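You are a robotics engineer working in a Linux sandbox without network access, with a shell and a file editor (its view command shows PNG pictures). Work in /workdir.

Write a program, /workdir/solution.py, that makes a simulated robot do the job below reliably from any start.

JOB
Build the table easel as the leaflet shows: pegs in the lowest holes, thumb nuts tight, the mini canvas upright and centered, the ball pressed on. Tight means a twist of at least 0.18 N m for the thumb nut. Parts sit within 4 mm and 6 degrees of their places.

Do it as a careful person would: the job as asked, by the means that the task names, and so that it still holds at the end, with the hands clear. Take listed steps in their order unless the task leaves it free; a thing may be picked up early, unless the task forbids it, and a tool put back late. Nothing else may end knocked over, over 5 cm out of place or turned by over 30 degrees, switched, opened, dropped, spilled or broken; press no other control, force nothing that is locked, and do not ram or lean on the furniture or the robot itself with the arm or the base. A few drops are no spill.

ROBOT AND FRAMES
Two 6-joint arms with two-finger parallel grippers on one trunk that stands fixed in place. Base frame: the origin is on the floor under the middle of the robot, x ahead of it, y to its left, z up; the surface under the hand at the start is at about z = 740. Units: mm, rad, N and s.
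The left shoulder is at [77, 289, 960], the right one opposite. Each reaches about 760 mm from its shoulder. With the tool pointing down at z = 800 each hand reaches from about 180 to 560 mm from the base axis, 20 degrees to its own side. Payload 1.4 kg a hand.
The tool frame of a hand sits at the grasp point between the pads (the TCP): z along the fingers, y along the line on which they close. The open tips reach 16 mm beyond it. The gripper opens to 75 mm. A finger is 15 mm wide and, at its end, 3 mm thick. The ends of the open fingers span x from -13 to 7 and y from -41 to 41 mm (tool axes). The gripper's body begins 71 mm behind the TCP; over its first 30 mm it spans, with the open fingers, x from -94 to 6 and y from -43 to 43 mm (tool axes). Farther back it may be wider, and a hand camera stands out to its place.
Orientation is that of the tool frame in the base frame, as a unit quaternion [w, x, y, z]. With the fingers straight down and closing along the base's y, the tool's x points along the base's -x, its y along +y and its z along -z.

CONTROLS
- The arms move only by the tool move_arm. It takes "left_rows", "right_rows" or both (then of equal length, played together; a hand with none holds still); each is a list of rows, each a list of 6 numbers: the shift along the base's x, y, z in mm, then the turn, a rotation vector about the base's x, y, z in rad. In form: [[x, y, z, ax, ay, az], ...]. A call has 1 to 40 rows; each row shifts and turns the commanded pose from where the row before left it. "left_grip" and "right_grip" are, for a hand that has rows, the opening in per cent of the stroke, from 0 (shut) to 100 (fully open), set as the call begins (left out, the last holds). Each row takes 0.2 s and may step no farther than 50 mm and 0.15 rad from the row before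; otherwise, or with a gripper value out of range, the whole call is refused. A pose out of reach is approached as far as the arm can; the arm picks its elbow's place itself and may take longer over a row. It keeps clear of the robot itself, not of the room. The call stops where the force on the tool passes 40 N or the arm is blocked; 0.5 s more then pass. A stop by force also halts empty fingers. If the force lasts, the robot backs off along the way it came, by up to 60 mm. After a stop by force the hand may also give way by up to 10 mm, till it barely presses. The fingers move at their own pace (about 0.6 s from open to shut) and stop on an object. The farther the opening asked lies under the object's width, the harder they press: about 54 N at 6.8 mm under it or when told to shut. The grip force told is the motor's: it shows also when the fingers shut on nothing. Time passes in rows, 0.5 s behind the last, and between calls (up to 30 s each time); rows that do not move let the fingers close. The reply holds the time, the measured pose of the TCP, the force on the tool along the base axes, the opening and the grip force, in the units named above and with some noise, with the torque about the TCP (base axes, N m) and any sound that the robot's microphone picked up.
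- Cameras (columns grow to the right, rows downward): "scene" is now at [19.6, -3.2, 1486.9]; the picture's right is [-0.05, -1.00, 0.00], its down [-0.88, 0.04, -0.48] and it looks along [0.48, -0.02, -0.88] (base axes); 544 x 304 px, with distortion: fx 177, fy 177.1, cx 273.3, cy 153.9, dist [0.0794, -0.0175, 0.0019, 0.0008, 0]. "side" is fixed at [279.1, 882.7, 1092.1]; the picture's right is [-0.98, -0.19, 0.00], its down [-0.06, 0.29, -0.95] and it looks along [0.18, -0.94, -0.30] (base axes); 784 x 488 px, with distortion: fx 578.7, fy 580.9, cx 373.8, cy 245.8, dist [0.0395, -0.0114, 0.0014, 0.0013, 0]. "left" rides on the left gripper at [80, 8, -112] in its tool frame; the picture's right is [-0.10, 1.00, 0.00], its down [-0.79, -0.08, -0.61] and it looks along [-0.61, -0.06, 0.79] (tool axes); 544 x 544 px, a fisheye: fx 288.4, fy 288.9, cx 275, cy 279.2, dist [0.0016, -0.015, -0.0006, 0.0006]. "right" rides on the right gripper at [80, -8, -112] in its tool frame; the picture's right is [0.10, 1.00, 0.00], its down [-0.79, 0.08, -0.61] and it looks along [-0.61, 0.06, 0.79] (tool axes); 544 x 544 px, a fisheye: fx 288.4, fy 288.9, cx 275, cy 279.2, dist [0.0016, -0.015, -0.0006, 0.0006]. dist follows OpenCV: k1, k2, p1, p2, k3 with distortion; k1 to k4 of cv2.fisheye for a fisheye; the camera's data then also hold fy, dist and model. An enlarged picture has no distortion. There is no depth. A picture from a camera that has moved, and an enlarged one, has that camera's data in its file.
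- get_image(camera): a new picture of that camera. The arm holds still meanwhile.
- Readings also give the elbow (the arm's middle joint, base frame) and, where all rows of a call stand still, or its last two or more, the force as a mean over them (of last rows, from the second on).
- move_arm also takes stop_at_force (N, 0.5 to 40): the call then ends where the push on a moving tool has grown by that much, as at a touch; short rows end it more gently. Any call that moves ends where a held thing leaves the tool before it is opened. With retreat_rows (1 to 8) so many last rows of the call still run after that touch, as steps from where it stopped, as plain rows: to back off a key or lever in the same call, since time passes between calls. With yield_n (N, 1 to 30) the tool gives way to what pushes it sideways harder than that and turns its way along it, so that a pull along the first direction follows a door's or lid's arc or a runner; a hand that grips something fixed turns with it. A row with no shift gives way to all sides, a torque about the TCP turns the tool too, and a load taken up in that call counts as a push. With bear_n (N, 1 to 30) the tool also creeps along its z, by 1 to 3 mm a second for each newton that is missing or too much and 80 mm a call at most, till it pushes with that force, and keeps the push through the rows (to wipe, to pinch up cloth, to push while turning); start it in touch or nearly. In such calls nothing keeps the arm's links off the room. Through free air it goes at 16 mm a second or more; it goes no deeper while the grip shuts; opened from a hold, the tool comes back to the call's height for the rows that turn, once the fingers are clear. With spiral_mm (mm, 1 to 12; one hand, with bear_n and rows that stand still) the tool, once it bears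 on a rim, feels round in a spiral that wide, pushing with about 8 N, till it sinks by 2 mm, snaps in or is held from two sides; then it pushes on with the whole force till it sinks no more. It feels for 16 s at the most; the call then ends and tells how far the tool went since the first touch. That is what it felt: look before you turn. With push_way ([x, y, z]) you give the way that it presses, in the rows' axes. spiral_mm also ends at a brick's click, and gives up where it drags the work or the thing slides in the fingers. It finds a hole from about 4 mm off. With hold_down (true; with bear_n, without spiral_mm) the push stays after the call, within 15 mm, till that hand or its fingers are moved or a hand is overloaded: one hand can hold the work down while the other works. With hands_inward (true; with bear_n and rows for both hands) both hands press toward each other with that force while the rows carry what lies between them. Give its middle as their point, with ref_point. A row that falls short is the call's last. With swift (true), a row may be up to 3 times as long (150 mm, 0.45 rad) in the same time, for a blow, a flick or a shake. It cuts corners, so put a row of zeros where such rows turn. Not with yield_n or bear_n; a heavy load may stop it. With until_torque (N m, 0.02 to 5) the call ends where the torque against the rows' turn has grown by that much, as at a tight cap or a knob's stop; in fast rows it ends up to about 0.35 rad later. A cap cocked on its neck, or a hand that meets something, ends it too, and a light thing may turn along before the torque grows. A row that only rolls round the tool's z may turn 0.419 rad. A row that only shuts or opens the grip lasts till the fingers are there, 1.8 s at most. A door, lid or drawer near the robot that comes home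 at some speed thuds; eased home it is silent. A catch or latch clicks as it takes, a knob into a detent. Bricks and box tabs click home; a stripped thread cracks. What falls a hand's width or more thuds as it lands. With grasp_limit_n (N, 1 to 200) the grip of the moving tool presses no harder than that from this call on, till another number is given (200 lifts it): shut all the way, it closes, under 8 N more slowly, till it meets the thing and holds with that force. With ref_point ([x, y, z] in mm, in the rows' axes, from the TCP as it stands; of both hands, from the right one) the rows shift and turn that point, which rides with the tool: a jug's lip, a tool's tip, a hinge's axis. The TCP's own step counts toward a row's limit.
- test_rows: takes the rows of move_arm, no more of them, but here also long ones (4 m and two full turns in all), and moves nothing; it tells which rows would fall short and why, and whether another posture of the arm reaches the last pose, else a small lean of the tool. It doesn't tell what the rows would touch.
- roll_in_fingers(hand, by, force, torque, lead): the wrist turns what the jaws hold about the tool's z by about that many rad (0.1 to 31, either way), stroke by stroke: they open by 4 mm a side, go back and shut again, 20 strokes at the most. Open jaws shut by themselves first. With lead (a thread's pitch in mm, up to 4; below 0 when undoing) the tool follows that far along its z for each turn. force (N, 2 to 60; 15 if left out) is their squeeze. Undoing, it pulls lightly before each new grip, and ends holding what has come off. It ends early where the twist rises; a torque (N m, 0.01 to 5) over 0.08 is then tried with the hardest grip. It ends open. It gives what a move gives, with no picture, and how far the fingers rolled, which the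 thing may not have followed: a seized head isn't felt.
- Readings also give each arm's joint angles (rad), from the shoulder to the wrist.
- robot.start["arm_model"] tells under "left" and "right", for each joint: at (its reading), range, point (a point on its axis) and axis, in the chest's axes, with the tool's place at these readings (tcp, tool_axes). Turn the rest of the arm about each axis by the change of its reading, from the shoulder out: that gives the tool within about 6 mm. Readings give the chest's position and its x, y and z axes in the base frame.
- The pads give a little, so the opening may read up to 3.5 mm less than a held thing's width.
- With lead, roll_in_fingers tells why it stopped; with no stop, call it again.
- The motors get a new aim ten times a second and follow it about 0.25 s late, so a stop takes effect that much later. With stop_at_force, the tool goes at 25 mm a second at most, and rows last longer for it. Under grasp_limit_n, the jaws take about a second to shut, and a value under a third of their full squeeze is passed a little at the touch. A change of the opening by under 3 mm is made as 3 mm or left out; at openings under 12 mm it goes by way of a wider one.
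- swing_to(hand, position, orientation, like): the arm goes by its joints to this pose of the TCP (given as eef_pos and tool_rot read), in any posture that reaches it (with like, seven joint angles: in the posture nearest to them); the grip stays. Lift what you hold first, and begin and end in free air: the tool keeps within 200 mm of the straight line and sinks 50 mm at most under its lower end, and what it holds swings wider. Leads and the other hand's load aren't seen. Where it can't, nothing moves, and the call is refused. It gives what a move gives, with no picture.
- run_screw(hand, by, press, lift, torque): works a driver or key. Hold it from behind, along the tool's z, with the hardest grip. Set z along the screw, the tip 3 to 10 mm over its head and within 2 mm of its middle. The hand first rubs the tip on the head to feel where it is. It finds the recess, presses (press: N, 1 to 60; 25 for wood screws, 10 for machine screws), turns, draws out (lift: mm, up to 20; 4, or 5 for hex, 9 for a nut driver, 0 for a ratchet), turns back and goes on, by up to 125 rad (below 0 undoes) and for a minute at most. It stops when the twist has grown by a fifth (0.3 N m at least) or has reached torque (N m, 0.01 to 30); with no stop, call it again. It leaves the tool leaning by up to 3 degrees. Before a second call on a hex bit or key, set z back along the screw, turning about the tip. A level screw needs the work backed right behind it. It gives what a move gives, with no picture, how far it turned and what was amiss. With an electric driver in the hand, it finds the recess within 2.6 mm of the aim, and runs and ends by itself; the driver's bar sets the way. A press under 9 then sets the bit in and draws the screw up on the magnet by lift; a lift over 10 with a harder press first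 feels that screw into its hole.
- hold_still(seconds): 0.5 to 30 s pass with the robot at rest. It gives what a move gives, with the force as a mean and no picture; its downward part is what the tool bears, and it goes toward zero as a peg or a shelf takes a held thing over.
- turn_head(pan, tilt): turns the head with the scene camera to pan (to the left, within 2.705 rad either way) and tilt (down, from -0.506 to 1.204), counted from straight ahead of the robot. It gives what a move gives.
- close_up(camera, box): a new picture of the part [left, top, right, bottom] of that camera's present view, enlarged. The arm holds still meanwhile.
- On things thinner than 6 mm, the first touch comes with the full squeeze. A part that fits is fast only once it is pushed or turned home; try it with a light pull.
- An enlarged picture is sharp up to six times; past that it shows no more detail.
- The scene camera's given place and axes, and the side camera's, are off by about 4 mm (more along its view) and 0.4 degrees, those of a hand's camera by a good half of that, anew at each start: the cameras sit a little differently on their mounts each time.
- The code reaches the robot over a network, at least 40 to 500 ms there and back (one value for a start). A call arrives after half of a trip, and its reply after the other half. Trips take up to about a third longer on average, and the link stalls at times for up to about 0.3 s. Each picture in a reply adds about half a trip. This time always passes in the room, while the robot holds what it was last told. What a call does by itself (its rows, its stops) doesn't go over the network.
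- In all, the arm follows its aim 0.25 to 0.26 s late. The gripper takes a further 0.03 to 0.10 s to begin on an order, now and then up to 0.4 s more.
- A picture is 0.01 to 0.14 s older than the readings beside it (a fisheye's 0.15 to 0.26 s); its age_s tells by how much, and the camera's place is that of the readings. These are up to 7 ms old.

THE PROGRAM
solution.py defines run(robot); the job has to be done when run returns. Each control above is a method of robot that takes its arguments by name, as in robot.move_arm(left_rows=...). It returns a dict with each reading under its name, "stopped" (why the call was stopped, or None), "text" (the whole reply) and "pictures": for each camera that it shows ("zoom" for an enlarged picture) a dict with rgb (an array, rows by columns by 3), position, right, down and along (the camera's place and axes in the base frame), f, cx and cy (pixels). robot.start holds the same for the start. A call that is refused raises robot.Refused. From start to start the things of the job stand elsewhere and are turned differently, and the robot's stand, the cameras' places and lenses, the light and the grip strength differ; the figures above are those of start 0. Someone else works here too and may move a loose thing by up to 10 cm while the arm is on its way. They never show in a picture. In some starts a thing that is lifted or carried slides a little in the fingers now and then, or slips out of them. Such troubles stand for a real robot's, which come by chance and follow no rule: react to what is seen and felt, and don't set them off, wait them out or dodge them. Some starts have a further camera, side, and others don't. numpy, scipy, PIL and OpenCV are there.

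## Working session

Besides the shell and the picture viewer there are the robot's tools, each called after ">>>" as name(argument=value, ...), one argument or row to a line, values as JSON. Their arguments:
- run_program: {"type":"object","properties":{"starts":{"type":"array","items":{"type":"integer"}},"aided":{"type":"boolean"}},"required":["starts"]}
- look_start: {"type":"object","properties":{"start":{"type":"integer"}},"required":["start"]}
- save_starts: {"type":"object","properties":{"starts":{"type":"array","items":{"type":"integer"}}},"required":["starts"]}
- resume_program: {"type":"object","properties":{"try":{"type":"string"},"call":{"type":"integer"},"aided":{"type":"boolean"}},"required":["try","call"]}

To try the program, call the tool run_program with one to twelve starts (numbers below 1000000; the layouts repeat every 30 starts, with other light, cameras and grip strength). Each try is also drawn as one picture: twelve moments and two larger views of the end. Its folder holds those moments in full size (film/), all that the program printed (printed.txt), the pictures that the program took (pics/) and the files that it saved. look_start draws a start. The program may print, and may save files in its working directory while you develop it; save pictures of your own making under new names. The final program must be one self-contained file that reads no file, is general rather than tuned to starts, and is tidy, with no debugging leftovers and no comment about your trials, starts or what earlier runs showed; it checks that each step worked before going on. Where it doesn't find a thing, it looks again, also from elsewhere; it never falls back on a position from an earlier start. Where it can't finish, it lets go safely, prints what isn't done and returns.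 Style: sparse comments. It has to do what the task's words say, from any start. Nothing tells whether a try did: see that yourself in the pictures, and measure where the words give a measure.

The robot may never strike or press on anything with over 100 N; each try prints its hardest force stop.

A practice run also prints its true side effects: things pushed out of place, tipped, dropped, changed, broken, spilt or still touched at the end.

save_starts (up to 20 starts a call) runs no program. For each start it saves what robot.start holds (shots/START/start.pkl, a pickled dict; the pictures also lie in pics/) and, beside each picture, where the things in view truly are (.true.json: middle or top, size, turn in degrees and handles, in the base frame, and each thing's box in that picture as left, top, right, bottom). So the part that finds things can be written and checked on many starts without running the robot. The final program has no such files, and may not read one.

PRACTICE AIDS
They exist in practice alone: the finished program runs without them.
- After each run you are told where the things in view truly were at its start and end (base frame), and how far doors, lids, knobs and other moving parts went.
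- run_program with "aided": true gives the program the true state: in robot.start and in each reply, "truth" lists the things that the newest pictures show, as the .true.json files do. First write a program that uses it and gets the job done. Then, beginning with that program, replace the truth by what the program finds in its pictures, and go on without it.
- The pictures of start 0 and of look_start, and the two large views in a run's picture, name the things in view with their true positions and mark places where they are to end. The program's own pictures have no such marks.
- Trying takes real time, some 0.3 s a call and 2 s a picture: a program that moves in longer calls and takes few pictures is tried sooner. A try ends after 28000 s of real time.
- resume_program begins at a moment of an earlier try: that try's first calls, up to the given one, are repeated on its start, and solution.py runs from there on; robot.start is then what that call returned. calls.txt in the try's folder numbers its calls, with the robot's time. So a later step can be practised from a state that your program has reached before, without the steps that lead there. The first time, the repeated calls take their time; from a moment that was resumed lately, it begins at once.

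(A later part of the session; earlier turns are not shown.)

```bash
cd /workdir && cat tmp/e092.txt | head -40; python ends.py tmp/e092.txt
```

```text
3006: easel base [464,73,764] 42; easel upright [424,21,848] 42; ledge peg [432,12,803] 0; easel upright [520,108,848] 42; ledge peg [528,99,803] 0; canvas ledge [485,51,821] 42; cross rail [463,74,916] 42; easel mast [466,71,887] 42; mini canvas [481,53,898] 43; canvas clamp [463,74,976] 42; thumb nut [414,32,930] 0; thumb nut [510,120,930] 0; mast ball [450,89,1014] 0
3009: easel base [410,194,764] -165; easel upright [345,187,848] 14; ledge peg [467,233,803] 0; easel upright [470,222,848] 14; ledge peg [341,200,803] 0; canvas ledge [401,222,821] -165; cross rail [410,192,916] -164; easel mast [409,197,887] 16; mini canvas [402,220,898] -165; canvas clamp [411,194,976] -165; thumb nut [474,207,931] 0; thumb nut [349,173,931] 0; mast ball [415,174,1015] 0
3010: easel base [340,46,764] 179; easel upright [405,55,848] -2; ledge peg [406,68,803] 0; easel upright [275,58,848] -3; ledge peg [276,71,803] 0; canvas ledge [341,76,821] 179; cross rail [340,44,916] -1; easel mast [340,49,887] -1; mini canvas [340,71,898] 179; canvas clamp [340,45,976] 179; thumb nut [275,43,931] 0; thumb nut [405,40,931] 0; mast ball [339,24,1014] 0
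3011: easel base [340,11,764] 166; easel upright [406,6,848] -14; ledge peg [282,48,803] 0; easel upright [279,37,848] -15; ledge peg [408,18,803] 0; canvas ledge [348,40,821] 166; cross rail [339,9,916] 167; easel mast [340,14,887] -14; mini canvas [347,36,898] 166; canvas clamp [340,10,976] 166; thumb nut [402,-9,930] 0; thumb nut [276,22,931] 0; mast ball [335,-10,1014] 0
3012: easel base [348,26,764] 164; easel upright [413,19,848] -17; ledge peg [417,31,803] 0; easel upright [288,55,848] -18; ledge peg [292,66,803] 0; canvas ledge [357,55,821] 164; cross rail [347,25,916] -16; easel mast [348,29,887] -16; mini canvas [355,52,898] 164; canvas clamp [348,26,976] 164; thumb nut [284,41,931] 0; thumb nut [409,5,931] 0; mast ball [342,6,1015] 0
3013: easel base [385,64,764] 178; easel upright [450,73,848] -3; ledge peg [320,89,803] 0; easel upright [320,77,848] -3; ledge peg [451,85,803] 0; canvas ledge [386,94,821] 178; cross rail [385,63,916] -1; easel mast [384,68,887] -2; mini canvas [386,91,898] 178; canvas clamp [385,65,976] 178; thumb nut [319,62,931] 0; thumb nut [450,58,931] 0; mast ball [384,45,1015] 0
3014: easel base [358,-9,764] 162; easel upright [300,23,848] -20; ledge peg [427,-7,803] 0; easel upright [423,-18,848] -18; ledge peg [304,34,803] 0; canvas ledge [368,20,821] 162; cross rail [358,-10,916] -18; easel mast [360,-6,887] -18; mini canvas [367,16,898] 161; canvas clamp [359,-9,976] 162; thumb nut [296,9,931] 0; thumb nut [419,-32,931] 0; mast ball [352,-28,1015] 0
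3016: easel base [393,78,764] 179; easel upright [328,90,848] -2; ledge peg [328,103,803] 0; easel upright [458,89,848] -3; ledge peg [458,101,803] 0; canvas ledge [393,109,821] 179; cross rail [393,78,916] -1; easel mast [393,82,887] -1; mini canvas [393,105,898] 179; canvas clamp [393,79,976] 179; thumb nut [457,74,931] 0; thumb nut [328,76,931] 0; mast ball [393,59,1015] 0
3017: easel base [386,68,764] 46; easel upright [349,13,848] 45; ledge peg [357,4,803] 0; easel upright [439,107,848] 44; ledge peg [448,98,803] 0; canvas ledge [407,46,821] 46; cross rail [384,69,916] 46; easel mast [388,66,887] 46; mini canvas [405,51,898] 46; canvas clamp [386,69,976] 46; thumb nut [428,117,931] 0; thumb nut [338,23,931] 0; mast ball [370,83,1014] 0
3018: easel base [375,72,764] 90; easel upright [386,7,848] 88; ledge peg [398,7,803] 0; easel upright [386,137,848] 88; ledge peg [398,137,803] 0; canvas ledge [405,72,821] 90; cross rail [374,72,916] 91; easel mast [378,72,887] 91; mini canvas [401,71,898] 90; canvas clamp [375,72,976] 91; thumb nut [371,137,931] 0; thumb nut [371,7,931] 0; mast ball [355,72,1015] 0
3019: easel base [336,127,764] -179; easel upright [401,139,848] -1; ledge peg [401,152,803] 0; easel upright [271,137,848] -1; ledge peg [272,150,803] 0; canvas ledge [336,157,821] -179; cross rail [337,127,916] 1; easel mast [336,131,887] 1; mini canvas [337,155,898] -179; canvas clamp [336,129,976] -179; thumb nut [401,124,931] 0; thumb nut [272,123,931] 0; mast ball [336,108,1015] 0
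2010: easel base [368,23,764] 89; easel upright [380,88,848] 88; ledge peg [392,88,803] 0; easel upright [378,-42,848] 89; ledge peg [390,-42,803] 0; canvas ledge [398,23,821] 89; cross rail [366,23,916] -90; easel mast [371,24,887] 90; mini canvas [395,24,898] 89; canvas clamp [367,24,976] 89; thumb nut [365,88,931] 0; thumb nut [363,-41,931] 0; mast ball [347,24,1015] 0
2014: easel base [416,32,764] 158; easel upright [480,17,848] -23; ledge peg [486,30,803] 0; easel upright [360,67,848] -24; ledge peg [365,80,803] 0; canvas ledge [428,59,821] 158; cross rail [414,30,916] -22; easel mast [416,34,887] -22; mini canvas [425,56,898] 157; canvas clamp [415,30,976] 158; thumb nut [474,3,930] 0; thumb nut [354,53,931] 0; mast ball [407,11,1014] 0
2018: easel base [351,20,764] 164; easel upright [417,13,848] -16; ledge peg [421,25,803] 0; easel upright [292,49,848] -17; ledge peg [295,61,803] 0; canvas ledge [360,49,821] 164; cross rail [351,18,916] -16; easel mast [352,23,887] -16; mini canvas [359,44,898] 164; canvas clamp [351,19,976] 164; thumb nut [288,34,931] 0; thumb nut [413,-1,930] 0; mast ball [345,-1,1014] 0
3006 worst 4.0 | upri 0.6(0,-0,-0) upri 0.1(0,0,-0) peg 2.2(0,-2,-0) peg 1.8(-0,-2,-0) ledg 1.3(1,-0,-1) rail 1.3(-0,1,1) nut 0.4(0,0,-0) nut 1.4(1,1,0) mast 1.8(0,2,-0) canv 3.0(-1,3,-1) clam 3.8(-0,4,-1) ball 4.0(0,3,-2)
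3009 worst 3.0 | upri 0.2(-0,0,-0) upri 1.5(-0,1,0) peg 1.2(-0,-1,-0) peg 1.9(0,-2,-0) ledg 1.8(1,1,-1) rail 1.8(1,1,1) nut 1.4(-0,1,1) nut 1.9(-1,1,1) mast 1.5(0,2,-0) canv 2.4(1,2,-2) clam 3.0(-1,2,-1) ball 2.9(0,3,-1)
3010 worst 4.6 | upri 1.4(0,1,0) upri 0.7(0,1,0) peg 1.6(-1,-1,-0) peg 2.2(-1,-2,-0) ledg 1.0(-0,0,-1) rail 1.8(-0,2,1) nut 2.1(-0,2,1) nut 1.5(-0,1,1) mast 1.7(0,2,-0) canv 3.9(0,4,-1) clam 3.4(-0,3,-1) ball 4.6(1,4,-2)
3011 worst 4.2 | upri 0.5(-0,0,0) upri 1.2(0,1,0) peg 1.7(1,-1,-0) peg 0.3(0,-0,-0) ledg 1.1(-1,0,-1) rail 2.0(0,2,1) nut 1.5(0,1,0) nut 2.1(-0,2,1) mast 1.9(1,2,-0) canv 3.2(-1,3,-1) clam 3.4(-0,3,-1) ball 4.2(-0,4,-2)
3012 worst 3.1 | upri 0.7(1,0,0) upri 0.7(1,0,0) peg 2.1(0,-2,-0) peg 1.3(-0,-1,-0) ledg 1.1(-1,-0,-1) rail 1.3(1,1,1) nut 1.1(1,0,1) nut 1.1(1,0,1) mast 2.0(1,2,-0) canv 2.4(0,2,-1) clam 2.6(-0,2,-1) ball 3.1(0,3,-1)
3013 worst 2.3 | upri 0.5(0,0,0) upri 0.9(0,1,0) peg 1.6(-0,-2,-0) peg 1.3(1,-1,-0) ledg 0.9(0,0,-1) rail 0.9(-0,1,1) nut 1.2(-0,1,1) nut 1.8(1,1,1) mast 1.4(1,1,-0) canv 2.3(-0,2,-1) clam 2.0(0,1,-2) ball 1.7(0,1,-1)
3014 worst 2.8 | upri 0.4(0,0,-0) upri 1.0(0,-1,-0) peg 1.5(-0,-1,-0) peg 2.5(-0,-2,-1) ledg 1.2(-1,-0,-1) rail 0.9(-0,1,1) nut 0.9(-0,-0,1) nut 1.3(-0,-1,1) mast 1.6(-1,1,-0) canv 2.8(-1,2,-1) clam 2.6(-1,2,-2) ball 2.3(-0,2,-1)
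3016 worst 2.5 | upri 0.6(0,-1,-0) upri 0.7(0,1,0) peg 2.5(0,-2,-1) peg 2.2(0,-2,-0) ledg 1.4(1,-1,-1) rail 0.7(0,-0,1) nut 1.3(1,-0,1) nut 0.9(-0,0,1) mast 0.7(0,1,-0) canv 2.4(0,2,-1) clam 2.0(0,1,-2) ball 1.7(-0,1,-1)
3017 worst 4.5 | upri 0.3(-0,-0,-0) upri 0.5(-0,1,0) peg 2.2(-1,-2,-0) peg 2.1(-0,-2,-0) ledg 1.5(-1,-0,-1) rail 2.0(-1,2,1) nut 1.2(-1,0,1) nut 1.4(-1,1,1) mast 1.8(-0,2,-0) canv 3.6(1,3,-1) clam 3.2(1,3,-1) ball 4.5(-0,4,-2)
3018 worst 3.2 | upri 0.6(-0,1,0) upri 0.6(-0,1,0) peg 1.3(-0,-1,-0) peg 1.3(0,-1,-0) ledg 0.9(-0,0,-1) rail 0.9(-0,1,1) nut 1.4(-0,1,1) nut 1.4(-0,1,1) mast 1.7(-0,2,-0) canv 3.2(-1,3,-1) clam 2.6(-0,2,-1) ball 2.3(-0,2,-1)
3019 worst 2.8 | upri 0.7(-0,1,0) upri 0.5(-0,0,0) peg 2.2(-0,-2,-0) peg 2.8(-1,-2,-1) ledg 1.0(-1,0,-1) rail 1.2(-1,-0,1) nut 1.5(0,1,1) nut 1.3(-1,-0,1) mast 0.7(-0,1,-0) canv 2.4(-1,1,-2) clam 1.8(-0,0,-2) ball 1.7(0,1,-1)
2010 worst 3.6 | upri 0.5(0,0,0) upri 0.7(0,1,0) peg 1.5(0,-1,-0) peg 1.2(0,-1,-0) ledg 1.0(1,0,-1) rail 1.8(-0,2,1) nut 1.6(1,1,1) nut 1.5(-0,1,1) mast 2.0(1,2,-0) canv 2.8(1,2,-1) clam 3.6(1,3,-1) ball 3.3(1,3,-1)
2014 worst 5.3 | upri 1.5(0,1,0) upri 0.1(0,0,-0) peg 2.7(-1,-3,-1) peg 3.7(0,-4,-1) ledg 1.4(-1,1,-1) rail 2.6(1,2,1) nut 2.3(0,2,0) nut 1.2(0,1,1) mast 2.9(1,3,0) canv 3.4(1,3,-1) clam 4.5(0,4,-1) ball 5.3(0,5,-2)
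2018 worst 4.4 | upri 0.4(-0,0,-0) upri 0.3(-0,-0,-0) peg 2.6(-1,-2,-1) peg 2.3(0,-2,-1) ledg 1.1(-1,-0,-1) rail 1.8(-1,1,1) nut 0.5(-0,0,-0) nut 1.4(-1,1,1) mast 1.5(-0,2,-0) canv 3.8(-1,3,-1) clam 3.4(-0,3,-1) ball 4.4(-0,4,-2)
```

```bash
cd /workdir && cat src/l_nut.py
```

```text
# ---------------------------------------------------------------- the thumb nuts and the ball

NOTCH = 7.5 * DEG
KNOB_PITCHES = np.arange(-6, 7) * NOTCH
KNOB_GRIPS = np.array([frame((0, 0, 13), rot(EY * a) @ -EZ, EY) @ shift(z=-PAD) for a in KNOB_PITCHES])
KNOB_GAP, TWIST = 37.0, 0.28


class Fastener(Fitter):
    def knob_frame(self, seat):
        return pose(self.seated[seat].world()[:3, 3], self.beam()[:3, :3])

    def stroke_plan(self, seat, wanted):
        """The arm, the grip and the angle of the longest stroke round a knob's axis, up to the notches wanted."""
        grips = np.array([turn(EZ, -a * NOTCH) for a in range(48)]) @ KNOB_GRIPS[:, None]
        T = self.knob_frame(seat) @ grips
        runs = np.stack([T, T @ shift(z=-30)], 2)
        bodies = [t for t in self.things if t is not self.seated[seat]] + self.fixtures
        plans = []
        for arm in self.arms:
            q, room = arm.joints(runs)
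            ok = (room > (0.12, 0.05)).all(-1) & (np.abs(q - np.roll(q, 1, 1)).max((2, 3)) < 0.35)
            ok[ok] = self.room_cost(arm, runs[ok], np.full(ok.sum(), KNOB_GAP + 3), bodies) < 3
            notches = np.cumprod([np.roll(ok, -k, 1) for k in range(wanted + 1)], 0).sum(0) - 1
            merit = notches - 2 * np.abs(KNOB_PITCHES + 2 * NOTCH)[:, None] + np.clip(room[..., 0], 0, 0.5)
            best = np.unravel_index(merit.argmax(), merit.shape)
            plans.append((merit[best], arm, grips[best], notches[best] * NOTCH))
        return max(plans, key=lambda p: p[0])[1:]

    def straddle(self, seat, wanted):
        """Sets open fingers round a knob that has been put on."""
        arm, grip, span = self.stroke_plan(seat, wanted)
        log("STROKE", arm.hand, span / DEG)
        if span < min(2, wanted - 1) * NOTCH:
            raise Trouble(f"no hand can work the {seat.kind}")
        self.park(self.other(arm))
        self.go(arm, arm.joints(self.knob_frame(seat) @ grip @ shift(z=-30))[0], KNOB_GAP + 3)
        for back in (12, 0):
            self.find_seated(arm, seat)
            arm.slide(self.knob_frame(seat) @ grip @ shift(z=-back), 6, trust=0.4)
        return arm, grip, span

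    def wind(self, arm, seat, grip, angle, pace=NOTCH, **options):
        """Swings the hand round the stud to that angle from the start of its stroke."""
        W = self.knob_frame(seat) @ shift(z=-1)
        now = 1.5 - wrap(yaw_of(inv(W) @ arm.T @ inv(grip)) + 1.5)
        angles = np.linspace(now, angle, int(abs(angle - now) / pace) + 2)[1:]
        return arm.trace([W @ turn(EZ, -a) @ grip for a in angles], 1, 3, **options)

    def nudge_rail(self, arm, seat, grip, span):
        """Slackens the nut and pushes the rail forward on its stud with one finger, lest the mast lean back."""
        across = max(np.arange(0, span + 0.01, NOTCH), key=lambda a: abs((turn(EZ, -a) @ grip)[1, 1]))
        low = shift(z=-11) @ turn(EZ, -across) @ grip
        gap = 44 + 40 * abs(low[0, 1])
        fingers = apply(low, finger_shape(gap, end=1).cloud(3))
        free = np.abs(fingers[fingers[:, 2] < 1, 1]).min() - 14.5
        log("  NUDGE", across / DEG, gap, free)
        if free > 3:
            self.wind(arm, seat, grip, min(span, 75 * DEG))
            self.wind(arm, seat, grip, 0, gap=0, trust=0)
            self.wind(arm, seat, grip, across, gap=gap, trust=0.3)
            for forward, up in ((0, 0), (free + 6, 0), (0, 0), (0, 11)):
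                arm.slide(self.knob_frame(seat) @ shift(0, -forward, up) @ low, 3, trust=0)
                log("  nudged", apply(inv(self.knob_frame(seat) @ shift(*low[:3, 3])), arm.T[:3, 3]), arm.force)
            self.wind(arm, seat, grip, 0, gap=KNOB_GAP)

    def tighten(self, seat):
        """Runs the nut down in long strokes, then makes it tight in a slow one that stops at the twist."""
        arm, grip, span = self.straddle(seat, 21)
        turned, unseen, snug, nudged = 0.0, 0.0, False, False
        while turned < 60:
            angle, pace, stop = (min(span, 26 * DEG), 1.5 * DEG, TWIST) if snug else (span, NOTCH, TWIST / 2)
            reply = self.wind(arm, seat, grip, angle, pace, gap=0, trust=0, until_torque=stop)
            twist = np.dot(reply[arm.hand + "_wrist_torque"], self.beam()[:3, 2])
            met, gripped = "torque" in (arm.stopped or ""), 21 < arm.gap < 28
            log("  stroke", snug, met, round(twist, 2), arm.gap, arm.force)
            if not gripped or arm.stopped and not met:
                self.seated[seat].doubted = True
                raise Trouble("the fingers lost the nut")
            tight, snug = snug and (met or twist > TWIST + 0.04), met or twist > 0.2
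            self.wind(arm, seat, grip, 0, gap=KNOB_GAP, trust=0.3)
            turned, unseen = turned + angle, unseen + angle
            if unseen > 7 or snug:
                unseen = 0.0
                self.find_seated(arm, seat, RIVALS[:3] if tight else ())
                if tight and self.height(seat) < 2.2:
                    self.fastened.add(seat)
                    return self.withdraw(arm)
            if snug and not nudged and self.height(seat) < 2.2:
                snug, nudged = False, True
                self.nudge_rail(arm, seat, grip, span)
        raise Trouble("the nut doesn't get tight")

    def press(self, seat):
        """Pushes the ball till it snaps on, keeping the hand on the mast's line as the arm bends."""
        arm = self.straddle(seat, 1)[0]
        for most in (18, 26, 33):
            arm.set_gap(0)
            T, way, depth, snapped = arm.T, self.way_out(seat), 0, False
            while 21 < arm.gap < 28 and depth < 50 and not (snapped or arm.stopped or arm.force @ way > most):
                depth += 2
                snapped = "snap" in arm.trace([moved(T, -way * depth)], trust=0.8, pushing=way)["text"]
                log("  press", depth, arm.force, snapped)
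            if not arm.stopped:
                arm.trace(line(moved(T, -way * depth), moved(T, -way), 5), trust=0)
            arm.set_gap(KNOB_GAP)
            if snapped:
                self.fastened.add(seat)
                return self.withdraw(arm)
            self.find_seated(arm, seat)
            arm.slide(T, 3, trust=1)
        self.seated[seat].doubted = True
        raise Trouble("the ball doesn't snap on")

    def straighten(self, seat):
        """Draws the frame forward by the ball, held lightly, and eases it back, so that it sags less in its sockets."""
        arm = self.straddle(seat, 1)[0]
        way, back = self.way_out(seat), self.beam()[:3, 1]
        lean = apply(self.guide(seat), seat.lead) - apply(self.beam(), seat.lead)
        upright = moved(arm.T, (lean @ way) * way - lean)
        log("  LEAN", self.beam()[:3, :3].T @ lean)
        try:
            arm.play([STILL] * 8, 0, grasp_limit_n=6)
            for forward in (15, 3):
                arm.slide(moved(upright, -forward * back), 2, trust=0)
                log("  drawn", self.beam()[:3, :3].T @ (arm.T - upright)[:3, 3], arm.gap, arm.force)
        finally:
            arm.set_gap(KNOB_GAP, grasp_limit_n=200)
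        self.withdraw(arm)
```

```bash
cd /workdir && cat src/n_build.py
```

```text
# ---------------------------------------------------------------- the job

# How far a nut or the ball may stand out before it is made fast.
HIGHEST_LOOSE = dict(nut=8.5, ball=4.5)
# How far any part may stand out in the end.
ALLOWED = 3.2


class Builder(Planner):
    def get_ready(self):
        for arm in self.arms:
            self.aim_camera(arm)
            arm.follow([PARKED])

    def get_bearings(self):
        for arm in self.arms:
            arm.forget()
            self.park(arm)
        self.first_survey()
        self.base().loosen()
        for arm in self.arms:
            self.calibrate(arm)
        self.align_head()

    def line_up(self, arm, seat):
        """Brings the held part before its seat and returns the pose to seat it in."""
        thing = arm.held
        for _ in range(3):
            cost, P = self.seat_costs(arm, seat, thing, inv(thing.local())[None], np.array([arm.gap]),
                                      self.guide(seat), -2.5)
            log("line up", cost)
            if cost[0] >= NEVER:
                raise Trouble(f"the {thing.kind} is held badly")
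            before = thing.local()
            self.go(arm, arm.joints(self.tool_at(arm, seat, P[0], seat.travel + 18))[0])
            self.check_hold(arm)
            slid = gap_between(before, thing.local())
            if norm(slid[:3]) + 100 * norm(slid[3:]) < 8:
                break
        return P[0]

    def lead_in(self, arm, seat, P, mouths):
        self.at_seat = seat, P
        for mouth in mouths:
            self.thread(arm, seat, P, mouth)
        if seat.kind in HIGHEST_LOOSE:
            arm.slide(self.tool_at(arm, seat, P, 3 if seat.kind == "nut" else 0), 3, trust=0)
        else:
            self.send_home(arm, seat, P)
        self.release(arm, seat, P)
        self.withdraw(arm)
        self.at_seat = None
        self.find_seated(arm, seat, RIVALS)
        self.dismiss_eye()

    def insert(self, seat):
        arm = next((a for a in self.arms if a.held), None) or self.fetch(seat)
        P = self.line_up(arm, seat)
        self.post_eye(arm, seat, P, seat.mouths[0])
        self.sight(arm, seat, P, seat.mouths[0], 14 if seat.kind == "canvas" else 8)
        save(f"{SEATS.index(seat)}h{self.robot.calls}", self, P=P)
        self.lead_in(arm, seat, P, seat.mouths)

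    def reseat(self, seat, afresh):
        """Takes hold of a part that doesn't sit as it should and works it home, if need be from the start."""
        thing, P = self.seated[seat], seat.poses[0]
        plan = self.direct_plan(seat, thing)
        arm = plan.arm
        log("RESEAT", seat.kind, arm.hand, plan.cost, afresh)
        if plan.cost >= NEVER:
            raise Trouble(f"the {seat.kind} can't be taken hold of again")
        self.park(self.other(arm))
        self.go(arm, arm.joints(self.approach(thing.world() @ plan.shut)[2])[0], plan.gap)
        for step in (1, 0):
            self.find_seated(arm, seat)
            arm.slide(self.approach(thing.world() @ plan.shut)[step], 6, trust=0.4)
        self.close_on(thing, plan)
        del self.seated[seat]
        self.at_seat = seat, P
        self.post_eye(arm, seat, P, 10)
        out = self.sight(arm, seat, P, seat.tell, 8)[1]
        mouths = [m for m in seat.mouths if m < out + 2 or afresh and m == seat.mouths[-1]]
        self.lead_in(arm, seat, P, [] if self.covered(seat) else mouths)

    def covered(self, seat):
        return any(s in self.seated and s.kind != seat.kind for s in SEATS[SEATS.index(seat):])

    def astray(self, seat):
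        d = self.offset(self.seated[seat], seat, seat.poses[0])
        if seat.kind == "canvas":
            return abs(d[0]) > (2.5 if self.covered(seat) else 2) or abs(d[1]) > 4 or norm(d[3:]) > 5 * DEG
        return norm(np.cross(d[:3], seat.out)) > 5 or norm(np.cross(d[3:], seat.out)) > 7 * DEG

    def sits_well(self, seat):
        loose = seat.kind in HIGHEST_LOOSE and seat not in self.fastened
        return self.height(seat) < (HIGHEST_LOOSE if loose else HIGHEST)[seat.kind] and not self.astray(seat)

    def adopt(self, seat):
        """Looks whether a part that is lost or in doubt is in its place."""
        if seat not in self.seated:
            thing = new_thing(seat.kind, self.guide(seat) @ seat.poses[0])
            self.seated[seat] = thing.put(inv(self.base().world()) @ thing.T, self.base())
            self.things.append(thing)
        self.seated[seat].doubted = False
        if not self.inspect(seat):
            self.lose(self.seated.pop(seat))
            self.survey()

    def install(self, seat):
        lost = seat not in self.seated and not self.loose(seat.kind) and not any(a.held for a in self.arms)
        if lost or seat in self.seated and self.seated[seat].doubted:
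            self.adopt(seat)
        if seat not in self.seated:
            if seat.kind == "canvas":
                self.clear(self.lane())
            self.insert(seat)
        self.put_right(seat)
        if seat.kind in HIGHEST_LOOSE and seat not in self.fastened:
            (self.tighten if seat.kind == "nut" else self.press)(seat)

    def put_right(self, seat):
        """Works a part home; one that stands out by less than allowed is left so if it can't be helped."""
        for attempt in range(4):
            if seat.kind == "canvas" or not self.sits_well(seat):
                self.inspect(seat)
            if self.sits_well(seat):
                return
            if self.height(seat) < ALLOWED and not self.astray(seat):
                if attempt or seat in self.fastened or self.direct_plan(seat, self.seated[seat]).cost >= NEVER:
                    return
            if seat in self.fastened:
                self.fastened.remove(seat)
            elif attempt < 3:
                print(f"The {seat.kind} doesn't sit right yet. Working it home.")
                self.reseat(seat, attempt > 0 or seat.kind != "canvas" and self.astray(seat))
        raise Trouble(f"the {seat.kind} doesn't sit in its place")

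    def check(self, seat):
        if seat in self.seated and not self.inspect(seat):
            raise Trouble(f"the {seat.kind} can't be made out in its place")
        self.install(seat)

    def lay_down(self, arm):
        thing = arm.held
        rest = min(resting(thing.kind), key=lambda T: -T[2, :3] @ thing.taken_from[2, :3])
        spots, cost = self.spots(thing, rest if thing.kind == "canvas" else thing.taken_from)
        runs = self.approach(spots @ inv(thing.local()))
        cost = cost + self.reach_cost(arm, runs)
        best = np.argsort(cost)[:60]
        bodies = [t for t in self.things if t is not thing] + self.fixtures
        cost = cost[best] + self.room_cost(arm, runs[best], np.full(len(best), min(75, arm.gap + 13)), bodies)
        self.put_down(arm, spots[best[cost.argmin()]])
        self.mistrust(thing)

    def back_out(self, arm, seat, P):
        """Draws the held part off the easel; leaves it there if it bears other parts or doesn't come."""
        d = self.offset(arm.held, seat, P)
        out = d[:3] @ seat.out
        if not self.covered(seat) and out < seat.travel + 10:
            # Level first: a part that is cocked on its guides would take the easel along.
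            for height in (out + min(seat.span, SOCKET_X) * abs(d[4]), seat.travel + 10):
                arm.slide(self.tool_at(arm, seat, P, max(height, out + 2), d[:3] - out * seat.out), 5, stop_at_force=18)
        if self.covered(seat) or self.offset(arm.held, seat, P)[:3] @ seat.out < seat.mouths[0] - 3:
            self.release(arm, seat, P)
            self.seated[seat].doubted = True

    def free_hands(self, keep=()):
        """Draws the hands back from the work and lays down what they hold, save the kinds to keep."""
        for arm in sorted(self.arms, key=lambda a: a.held is None):
            if arm.held and arm.gap < 2:
                self.lose(arm.held)
                arm.held = None
            if arm.held is None and arm.gap < KNOB_GAP - 2:
                arm.set_gap(KNOB_GAP)
            if arm.held and self.at_seat:
                self.back_out(arm, *self.at_seat)
            self.withdraw(arm)
        self.eye = self.at_seat = None
        self.steady.clear()
        for arm in self.arms:
            if arm.held and arm.held.kind not in keep:
                self.park(self.other(arm))
                self.lay_down(arm)

    def persist(self, name, step, attempts):
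        for attempt in range(attempts):
            try:
                if attempt and self.aligned:
                    self.free_hands(["canvas"] * (attempt % 3 > 0))
                    self.survey()
                return step()
            except (Trouble, ValueError, self.robot.Refused) as trouble:
                log("TROUBLE", trouble, "" if isinstance(trouble, Trouble) else traceback.format_exc())
                save(f"t{self.robot.calls}", self)
                if attempt == attempts - 1:
                    raise
                print(f"While {name}: {trouble}. Trying again.")

    def work(self, steps):
        """Takes the steps in turn, each with its number of attempts, and returns the names of those left undone."""
        for i, (name, step, attempts) in enumerate(steps):
            try:
                self.persist(name, step, attempts)
            except Exception as trouble:
                print(f"Stopped while {name}: {trouble}.")
                self.stand_back()
                return [name for name, _, _ in steps[i:]]
        return []

    def building(self):
        return ([("getting ready", self.get_ready, 1), ("taking bearings", self.get_bearings, 6),
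                 ("finding the parts", self.survey, 2), ("setting the base down", self.make_site, 12)]
                + [(f"fitting the {s.kind}", partial(self.install, s), 12) for s in SEATS])

    def tidying(self):
        return [("putting the canvas holder back", self.restore_holder, 4)]

    def checking(self):
        checks = [(f"checking the {s.kind}", partial(self.check, s), 3) for s in SEATS[-3:]]
        return checks[:-1] + [("straightening the frame", partial(self.straighten, SEATS[-1]), 3)] + checks[-1:]

    def stand_back(self):
        for step in (self.free_hands, *(partial(self.drop_gently, arm) for arm in self.arms),
                     *(partial(self.park, arm) for arm in self.arms)):
            try:
                step()
            except Exception as trouble:
                print(f"While standing back: {trouble}")

    def drop_gently(self, arm):
        """Lowers what is still held till it rests on something, and lets go."""
        if arm.held:
            arm.slide(moved(arm.T, (TABLE - apply(arm.held.world(), arm.held.shape.verts)[:, 2].min()) * EZ), 5,
                      stop_at_force=8)
            self.let_go(arm)
            self.withdraw(arm)


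def run(robot):
    builder = Builder(robot)
    unbuilt = builder.work(builder.building())
    untidy = builder.work(builder.tidying())
    undone = (unbuilt or builder.work(builder.checking())) + untidy
    builder.stand_back()
    print(f"Not done: {', '.join(undone)}." if undone else "The easel is built.")
```

```bash
cd /workdir && cat src/m_site.py; ls; ls tries 2>/dev/null | tail -15
```

```text
# ---------------------------------------------------------------- choosing where the easel is built

STAGING = 2.0
YARD = Shape(GREY).box((-125, 125), (-107, 107), (0, 60)).done()


def built_before(seat, T):
    """Stand-ins for the easel on a base at T as it is when the seat's turn comes."""
    return [Node(T, shape=SHAPES["base"])] + [Node(T @ BEAM @ s.poses[0], shape=SHAPES[s.kind])
                                              for s in SEATS[:SEATS.index(seat)]]


class Planner(Fastener):
    def menu(self, seat):
        """Runs of tool poses (base's axes) that seat a part clear of the easel, their openings, and costs by arm."""
        thing, on_table = self.of_kind(seat.kind)[-seat.side], shift(0, 0, TABLE)
        coming, shut, width, dislike = grips_for(thing, seat.kind == "canvas")
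        taking = np.array([self.pick_costs(a, thing, coming, opening(coming, shut, width), dislike) for a in self.arms])
        if seat.kind != "canvas":
            taking = np.minimum(taking, dislike + STAGING)
        runs, grip, which = seat.runs(shut, width)
        runs, gaps, cost = BEAM @ runs, np.minimum(75, width[grip] + 10), np.full((2, len(runs)), NEVER)
        for row, values in zip(cost, taking):
            np.minimum.at(row, which, values[:, None] + 0 * which)
        keep = np.flatnonzero((cost.min(0) < NEVER) & (runs[:, 0, 2, 2] < 0.3))
        keep = keep[np.argsort(cost.min(0)[keep] + self.rng.uniform(0, 2, len(keep)))[:600]]
        for gap in np.unique(gaps[keep]):
            k = keep[gaps[keep] == gap]
            clear = hand_gaps((on_table @ runs[k]).reshape(-1, 4, 4), gap, built_before(seat, on_table), 5)
            cost[:, k] += strain(clear.reshape(len(k), -1).min(1), 7, 1)
        keep = keep[cost.min(0)[keep] < NEVER][:220]
        return runs[keep], gaps[keep], cost[:, keep]

    def movables(self):
        return [t for t in self.things if t.kind in GRIPS and t.kind not in ("base", "canvas") and t.parent is None]

    def far_parts(self, bodies, cost):
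        """The far parts that cost more than that to take from among the bodies."""
        return [t for t in self.movables() if self.distance(middle(t)) > 560 and self.taking_cost(t, bodies) > cost]

    def clear(self, area):
        for thing in self.movables():
            if part_gaps(thing.kind, thing.world()[None], [area], False)[0] < 0:
                self.clear_away(thing)

    def hemmed_in(self, thing):
        """Whether the easel, once it has grown, would keep the hands from a part."""
        seat = [s for s in SEATS if s.kind == thing.kind][-1]
        later = self.taking_cost(thing, [t for t in self.things if t.kind != "base"] + built_before(seat, self.site))
        return later > 8 and later > self.taking_cost(thing) + 4

    def sites(self):
        """Poses of the base from which every part can be seated, and their costs."""
        grid = [(x, y, a) for x in np.arange(self.edge + 100, 560, 20) for y in np.arange(-200, 241, 25)
                for a in np.arange(24) * 15 * DEG]
        T = np.array([shift(x, y, TABLE) @ turn(EZ, a) for x, y, a in grid] + [self.base().world()])
        T = T[apply(T, CLOUDS["base"])[..., 0].min(1) > self.edge + 3]
        fixed = [t for t in self.things if t.kind in ("holder", "block", "canvas")] + self.fixtures
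        cost = strain(part_gaps("base", T, fixed + [self.lane()], False), 40, 10)
        for thing in self.far_parts(self.things, 12):
            inward = unit(min((self.shoulders() - middle(thing)) * (1, 1, 0), key=norm))
            track = [Node(moved(thing.world(), s * inward), shape=thing.shape) for s in (50, 100, 150)]
            cost += np.minimum(8, strain(part_gaps("base", T, track, False), 40, 10))
        for thing in self.movables():
            own = apply(np.linalg.inv(T), apply(thing.world(), CLOUDS[thing.kind][::3]))
            cost += 1.2 * (np.abs(own[..., :2]) < YARD.high[:2]).all(2).any(1)
        menus = {seat: self.menu(seat) for seat in SEATS}
        for seat in sorted(SEATS, key=lambda s: len(menus[s][0])):
            T, cost = T[cost < NEVER], cost[cost < NEVER]
            runs, _, extra = menus[seat]
            for k in batches(len(T), 100):
                ends = T[k, None, None] @ runs[:, [0, -1]]
                by_arm = [self.reach_cost(a, ends) + e for a, e in zip(self.arms, extra)]
                cost[k] += np.min(by_arm, (0, 2), initial=NEVER)
        best = np.argsort(cost)[:40]
        T, cost = T[best], cost[best]
        for i in np.flatnonzero(cost < NEVER):
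            for seat, (runs, gaps, extra) in menus.items():
                free, hindered = [], []
                for arm, e in zip(self.arms, extra):
                    plain = self.reach_cost(arm, T[i] @ runs) + e
                    k = np.argsort(plain)[:12]
                    poses = (T[i] @ runs[k]).reshape(-1, 4, 4)
                    limbs = Space(arm, None, built_before(seat, T[i]) + fixed, 0).limbs(arm.joints(poses)[0]) + 4
                    clear = np.minimum(limbs, hand_gaps(poses, gaps[k].max(), fixed + [PLATFORM], NEVER))
                    free.append(plain.min())
                    hindered.append((plain[k] + strain(clear.reshape(len(k), -1).min(1), 20, 4)).min())
                cost[i] += min(hindered) - min(free)
        return T[cost < NEVER], cost[cost < NEVER]

    def carry(self, thing, plan):
        if plan is None:
            raise Trouble(f"the {thing.kind} can't be moved")
        self.pick(thing, plan)
        self.put_down(plan.arm, plan.goal)

    def bring_near(self):
        """Drags in the parts that are too far away to be gripped, and tells whether there were any."""
        for count in range(6):
            plans = [(self.drag_plan(t), t) for t in self.far_parts([self.base()], 22)]
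            plan, thing = min(plans, key=lambda p: p[0].cost, default=(None, None))
            if not plans or plan.cost >= NEVER:
                break
            self.drag(thing, plan)
            self.survey()
        return count > 0

    def clear_away(self, thing):
        spots, crowding = self.spots(thing)
        near = norm(apply(spots, [thing.shape.centre])[:, 0, :2] - self.site[:2, 3], axis=1)
        cost = crowding + np.maximum(0, 260 - near) / 50
        best = np.argsort(cost)[:60]
        self.carry(thing, self.transfer_plan(thing, spots[best], cost[best]))

    def make_site(self):
        """Clears the place chosen for the easel, sets the base down there and leaves every part within reach."""
        if self.site is None:
            T, cost = self.sites()
            if not len(T):
                raise Trouble("there is no place to build the easel")
            self.site = T[np.argmin(cost - 1.5 * np.isclose(T, self.base().world()).all((1, 2)))]
            self.reserved = [Node(self.site, shape=YARD), self.lane()]
            log("SITE", self.site[:3, 3], yaw_of(self.site) / DEG, cost.min())
        self.clear(self.reserved[0])
        self.free_parts()
        self.move_base()
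        self.bring_near()
        self.free_parts()

    def free_parts(self):
        for thing in self.movables():
            if self.hemmed_in(thing):
                log("HEMMED", thing.kind)
                self.clear_away(thing)

    def move_base(self):
        base = self.base()
        for _ in range(4):
            d = gap_between(base.world(), self.site)
            if norm(d[:2]) < 14 and abs(d[5]) < 6 * DEG and unevenness("base", base.world()) < 4:
                return
            plan = self.transfer_plan(base, self.site[None], np.zeros(1))
            log("BASE", plan and (plan.arm.hand, plan.cost))
            if plan is None or plan.cost > 12:
                spots = np.array([moved(self.site @ turn(EZ, a * 20 * DEG), (x, y, 0)) for a in range(18)
                                  for x in (0, 40) for y in (-60, 0, 60)])
                spots = spots[apply(spots, CLOUDS["base"])[..., 0].min(1) > self.edge]
                cost = strain(part_gaps("base", spots, [t for t in self.things if t is not base], False), 25, 8)
                halfway = self.transfer_plan(base, spots, cost + np.abs(gap_between(spots, self.site)[:, 5]))
                log("HALFWAY", halfway and (halfway.arm.hand, halfway.cost))
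                plan = halfway if plan is None or halfway and halfway.cost + 5 < plan.cost else plan
            self.carry(base, plan)
            self.look_at(plan.arm, base, 10)
        raise Trouble("the base can't be brought to its place")
__pycache__
armx.pkl
build.sh
calls.py
dev_head.py
dl.sh
drop.sh
e1.py
e2.py
e3.py
e4.py
ends.py
err.pkl
exp1.py
exp2.py
exp3.py
exp4.py
exp5.py
fake.py
final.py
geo.json
geo.py
geo_new.json
head.txt
lastlog.sh
lib.py
meas.py
off.py
old
part.sh
pic.py
pics
prune.sh
runs
seg.sh
shots
solution.py
src
start0
study.py
study2.py
sub.py
summ.sh
t_ball.py
t_can2.py
t_canvas.py
t_col.py
t_col2.py
t_col3.py
t_det.py
t_drag.py
t_err0.py
t_err1.py
t_err2.py
t_err3.py
t_far.py
t_fing.py
t_fl.py
t_frame.py
t_geo.py
t_grip.py
t_grip2.py
t_hold.py
t_kin.py
t_lag.py
t_lean.py
t_ledge.py
t_ledge2.py
t_mem.py
t_mos.py
t_pick.py
t_pitch.py
t_q.py
t_rail.py
t_reach.py
t_replay.py
t_rew.py
t_scan.py
t_site.py
t_small.py
t_surv.py
t_tmp.py
t_tumble.py
t_view.py
tile.py
tmp
x1.py
x10.py
x11.py
x12.py
x13.py
x14.py
x15.py
x16.py
x17.py
x18.py
x19.py
x2.py
x20.py
x21.py
x22.py
x23.py
x24.py
x25.py
x26.py
x27.py
x28.py
x29.py
x3.py
x30.py
x4.py
x5.py
x6.py
x7.py
x8.py
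x9.py
xall.py
xg.py
xled.py
xprep.py
xr.py
```

```bash
cd /workdir; ls runs | tail; ls runs/$(ls runs | tail -1); cat build.sh; cat final.py | head -70; cat t_lean.py
```

```text
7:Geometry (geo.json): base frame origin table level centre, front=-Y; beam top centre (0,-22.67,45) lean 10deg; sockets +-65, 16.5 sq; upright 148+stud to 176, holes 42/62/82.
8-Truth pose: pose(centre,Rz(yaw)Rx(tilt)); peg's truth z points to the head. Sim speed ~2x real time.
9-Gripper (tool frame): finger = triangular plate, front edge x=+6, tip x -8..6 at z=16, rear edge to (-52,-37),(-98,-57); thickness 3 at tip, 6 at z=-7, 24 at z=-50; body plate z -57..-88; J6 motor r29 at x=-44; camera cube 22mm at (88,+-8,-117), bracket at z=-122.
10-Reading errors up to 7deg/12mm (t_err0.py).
--
092_start3010
092_start3011
092_start3012
092_start3013
092_start3014
092_start3015
092_start3016
092_start3017
092_start3018
092_start3019
calls.txt
film
film.png
pics
printed.txt
solution.py
#!/bin/bash
# build.sh extra.py...  -> solution.py (dev build)
cd /workdir; cat src/[a-y]_*.py dev_head.py "$@" > solution.py; python -m py_compile solution.py && wc -l solution.py
"""final.py [out] : builds the tidy program from src and lints it."""
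import ast, glob, re, sys, collections, py_compile
out = sys.argv[1] if len(sys.argv) > 1 else 'tmp/final.py'
s = open('head.txt').read() + ''.join(open(f).read() for f in sorted(glob.glob('src/[a-y]_*.py')))
def dev(n): return isinstance(n, ast.Expr) and isinstance(n.value, ast.Call) and getattr(n.value.func, 'id', '') in ('log', 'show', 'save')
lines, drop = s.split('\n'), set()
for n in ast.walk(ast.parse(s)):
    for field in ('body', 'orelse', 'finalbody'):
        b = getattr(n, field, None)
        if isinstance(b, list) and b:
            assert not all(map(dev, b)), ('empty block', b[0].lineno, lines[b[0].lineno - 1])
            for x in filter(dev, b): drop |= set(range(x.lineno - 1, x.end_lineno))
s = '\n'.join(l for i, l in enumerate(lines) if i not in drop)
open(out, 'w').write(s); py_compile.compile(out, doraise=True)
tree = ast.parse(s)
for i, l in enumerate(s.split('\n'), 1):
    if len(l) > 120: print('long', i, len(l), l.strip()[:70])
words = collections.Counter(re.findall(r'\w+', s))
for n in ast.walk(tree):
    if isinstance(n, (ast.FunctionDef, ast.ClassDef)) and words[n.name] < 2 and n.name != 'run': print('unused def', n.name)
    if isinstance(n, ast.FunctionDef):
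        names = [x for x in ast.walk(n) if isinstance(x, ast.Name)]
        for v in ({x.id for x in names if isinstance(x.ctx, ast.Store)} | {a.arg for a in n.args.args}) - {x.id for x in names if isinstance(x.ctx, ast.Load)} - {'_', 'self'}: print('unused var', n.name, v)
    if isinstance(n, ast.ExceptHandler) and n.name and not any(isinstance(x, ast.Name) and x.id == n.name for x in ast.walk(n)): print('unused exc', n.lineno)
loaded = {x.id for x in ast.walk(tree) if isinstance(x, ast.Name) and isinstance(x.ctx, ast.Load)}
stored = {x.id for x in ast.walk(tree) if isinstance(x, ast.Name) and isinstance(x.ctx, ast.Store)} | {x.name for x in ast.walk(tree) if isinstance(x, (ast.FunctionDef, ast.ClassDef, ast.ExceptHandler))} | {x.arg for x in ast.walk(tree) if isinstance(x, ast.arg)} | {(x.asname or x.name) for x in ast.walk(tree) if isinstance(x, ast.alias)}
import builtins
print('undefined', loaded - stored - set(dir(builtins)))
print('unused globals', [t.id for n in tree.body if isinstance(n, ast.Assign) for t in ast.walk(n) if isinstance(t, ast.Name) and isinstance(t.ctx, ast.Store) and t.id not in loaded], [a.name for a in ast.walk(tree) if isinstance(a, ast.alias) and a.name not in loaded])
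attrs = [x for x in ast.walk(tree) if isinstance(x, ast.Attribute)]
print('unused attrs', {x.attr for x in attrs if isinstance(x.ctx, ast.Store)} - {x.attr for x in attrs if isinstance(x.ctx, ast.Load)})
print(len(s.split('\n')), 'lines')
import glob,re,sys,numpy as np
np.set_printoptions(precision=2,suppress=True,linewidth=200)
names='up0 up1 peg0 peg1 ledge rail nut0 nut1 mast canvas clamp ball'.split()
S={}
for d in sorted(glob.glob(sys.argv[1])):
    try: L=open(d+'/log.txt').read().split('\n')
    except: continue
    g=lambda l:[list(map(int,x.split(','))) for x in re.findall(r'\[(-?\d+,-?\d+,-?\d+)\]',l)]
    for l in L:
        if l.startswith(('CLOCK','VERDICT')):
            n=int(l.split()[1]) if l[0]=='C' else 99; a=g(l)
            if n>=0 and len(a)==min(n+1,12) and np.abs(a).max()<9: S.setdefault(n,[]).append(a)
for ax in (1,2,0):
    print('axis',ax,'     ',*[f'{n:>6}' for n in names])
    for n in sorted(S): print(f'{n:3d} n={len(S[n]):3d}   ',*[f'{v:6.2f}' for v in np.mean(S[n],0)[:,ax]])
print('std y  ',*[f'{v:6.2f}' for v in np.std(S[99],0)[:,1]])
print('std x  ',*[f'{v:6.2f}' for v in np.std(S[99],0)[:,0]])
```

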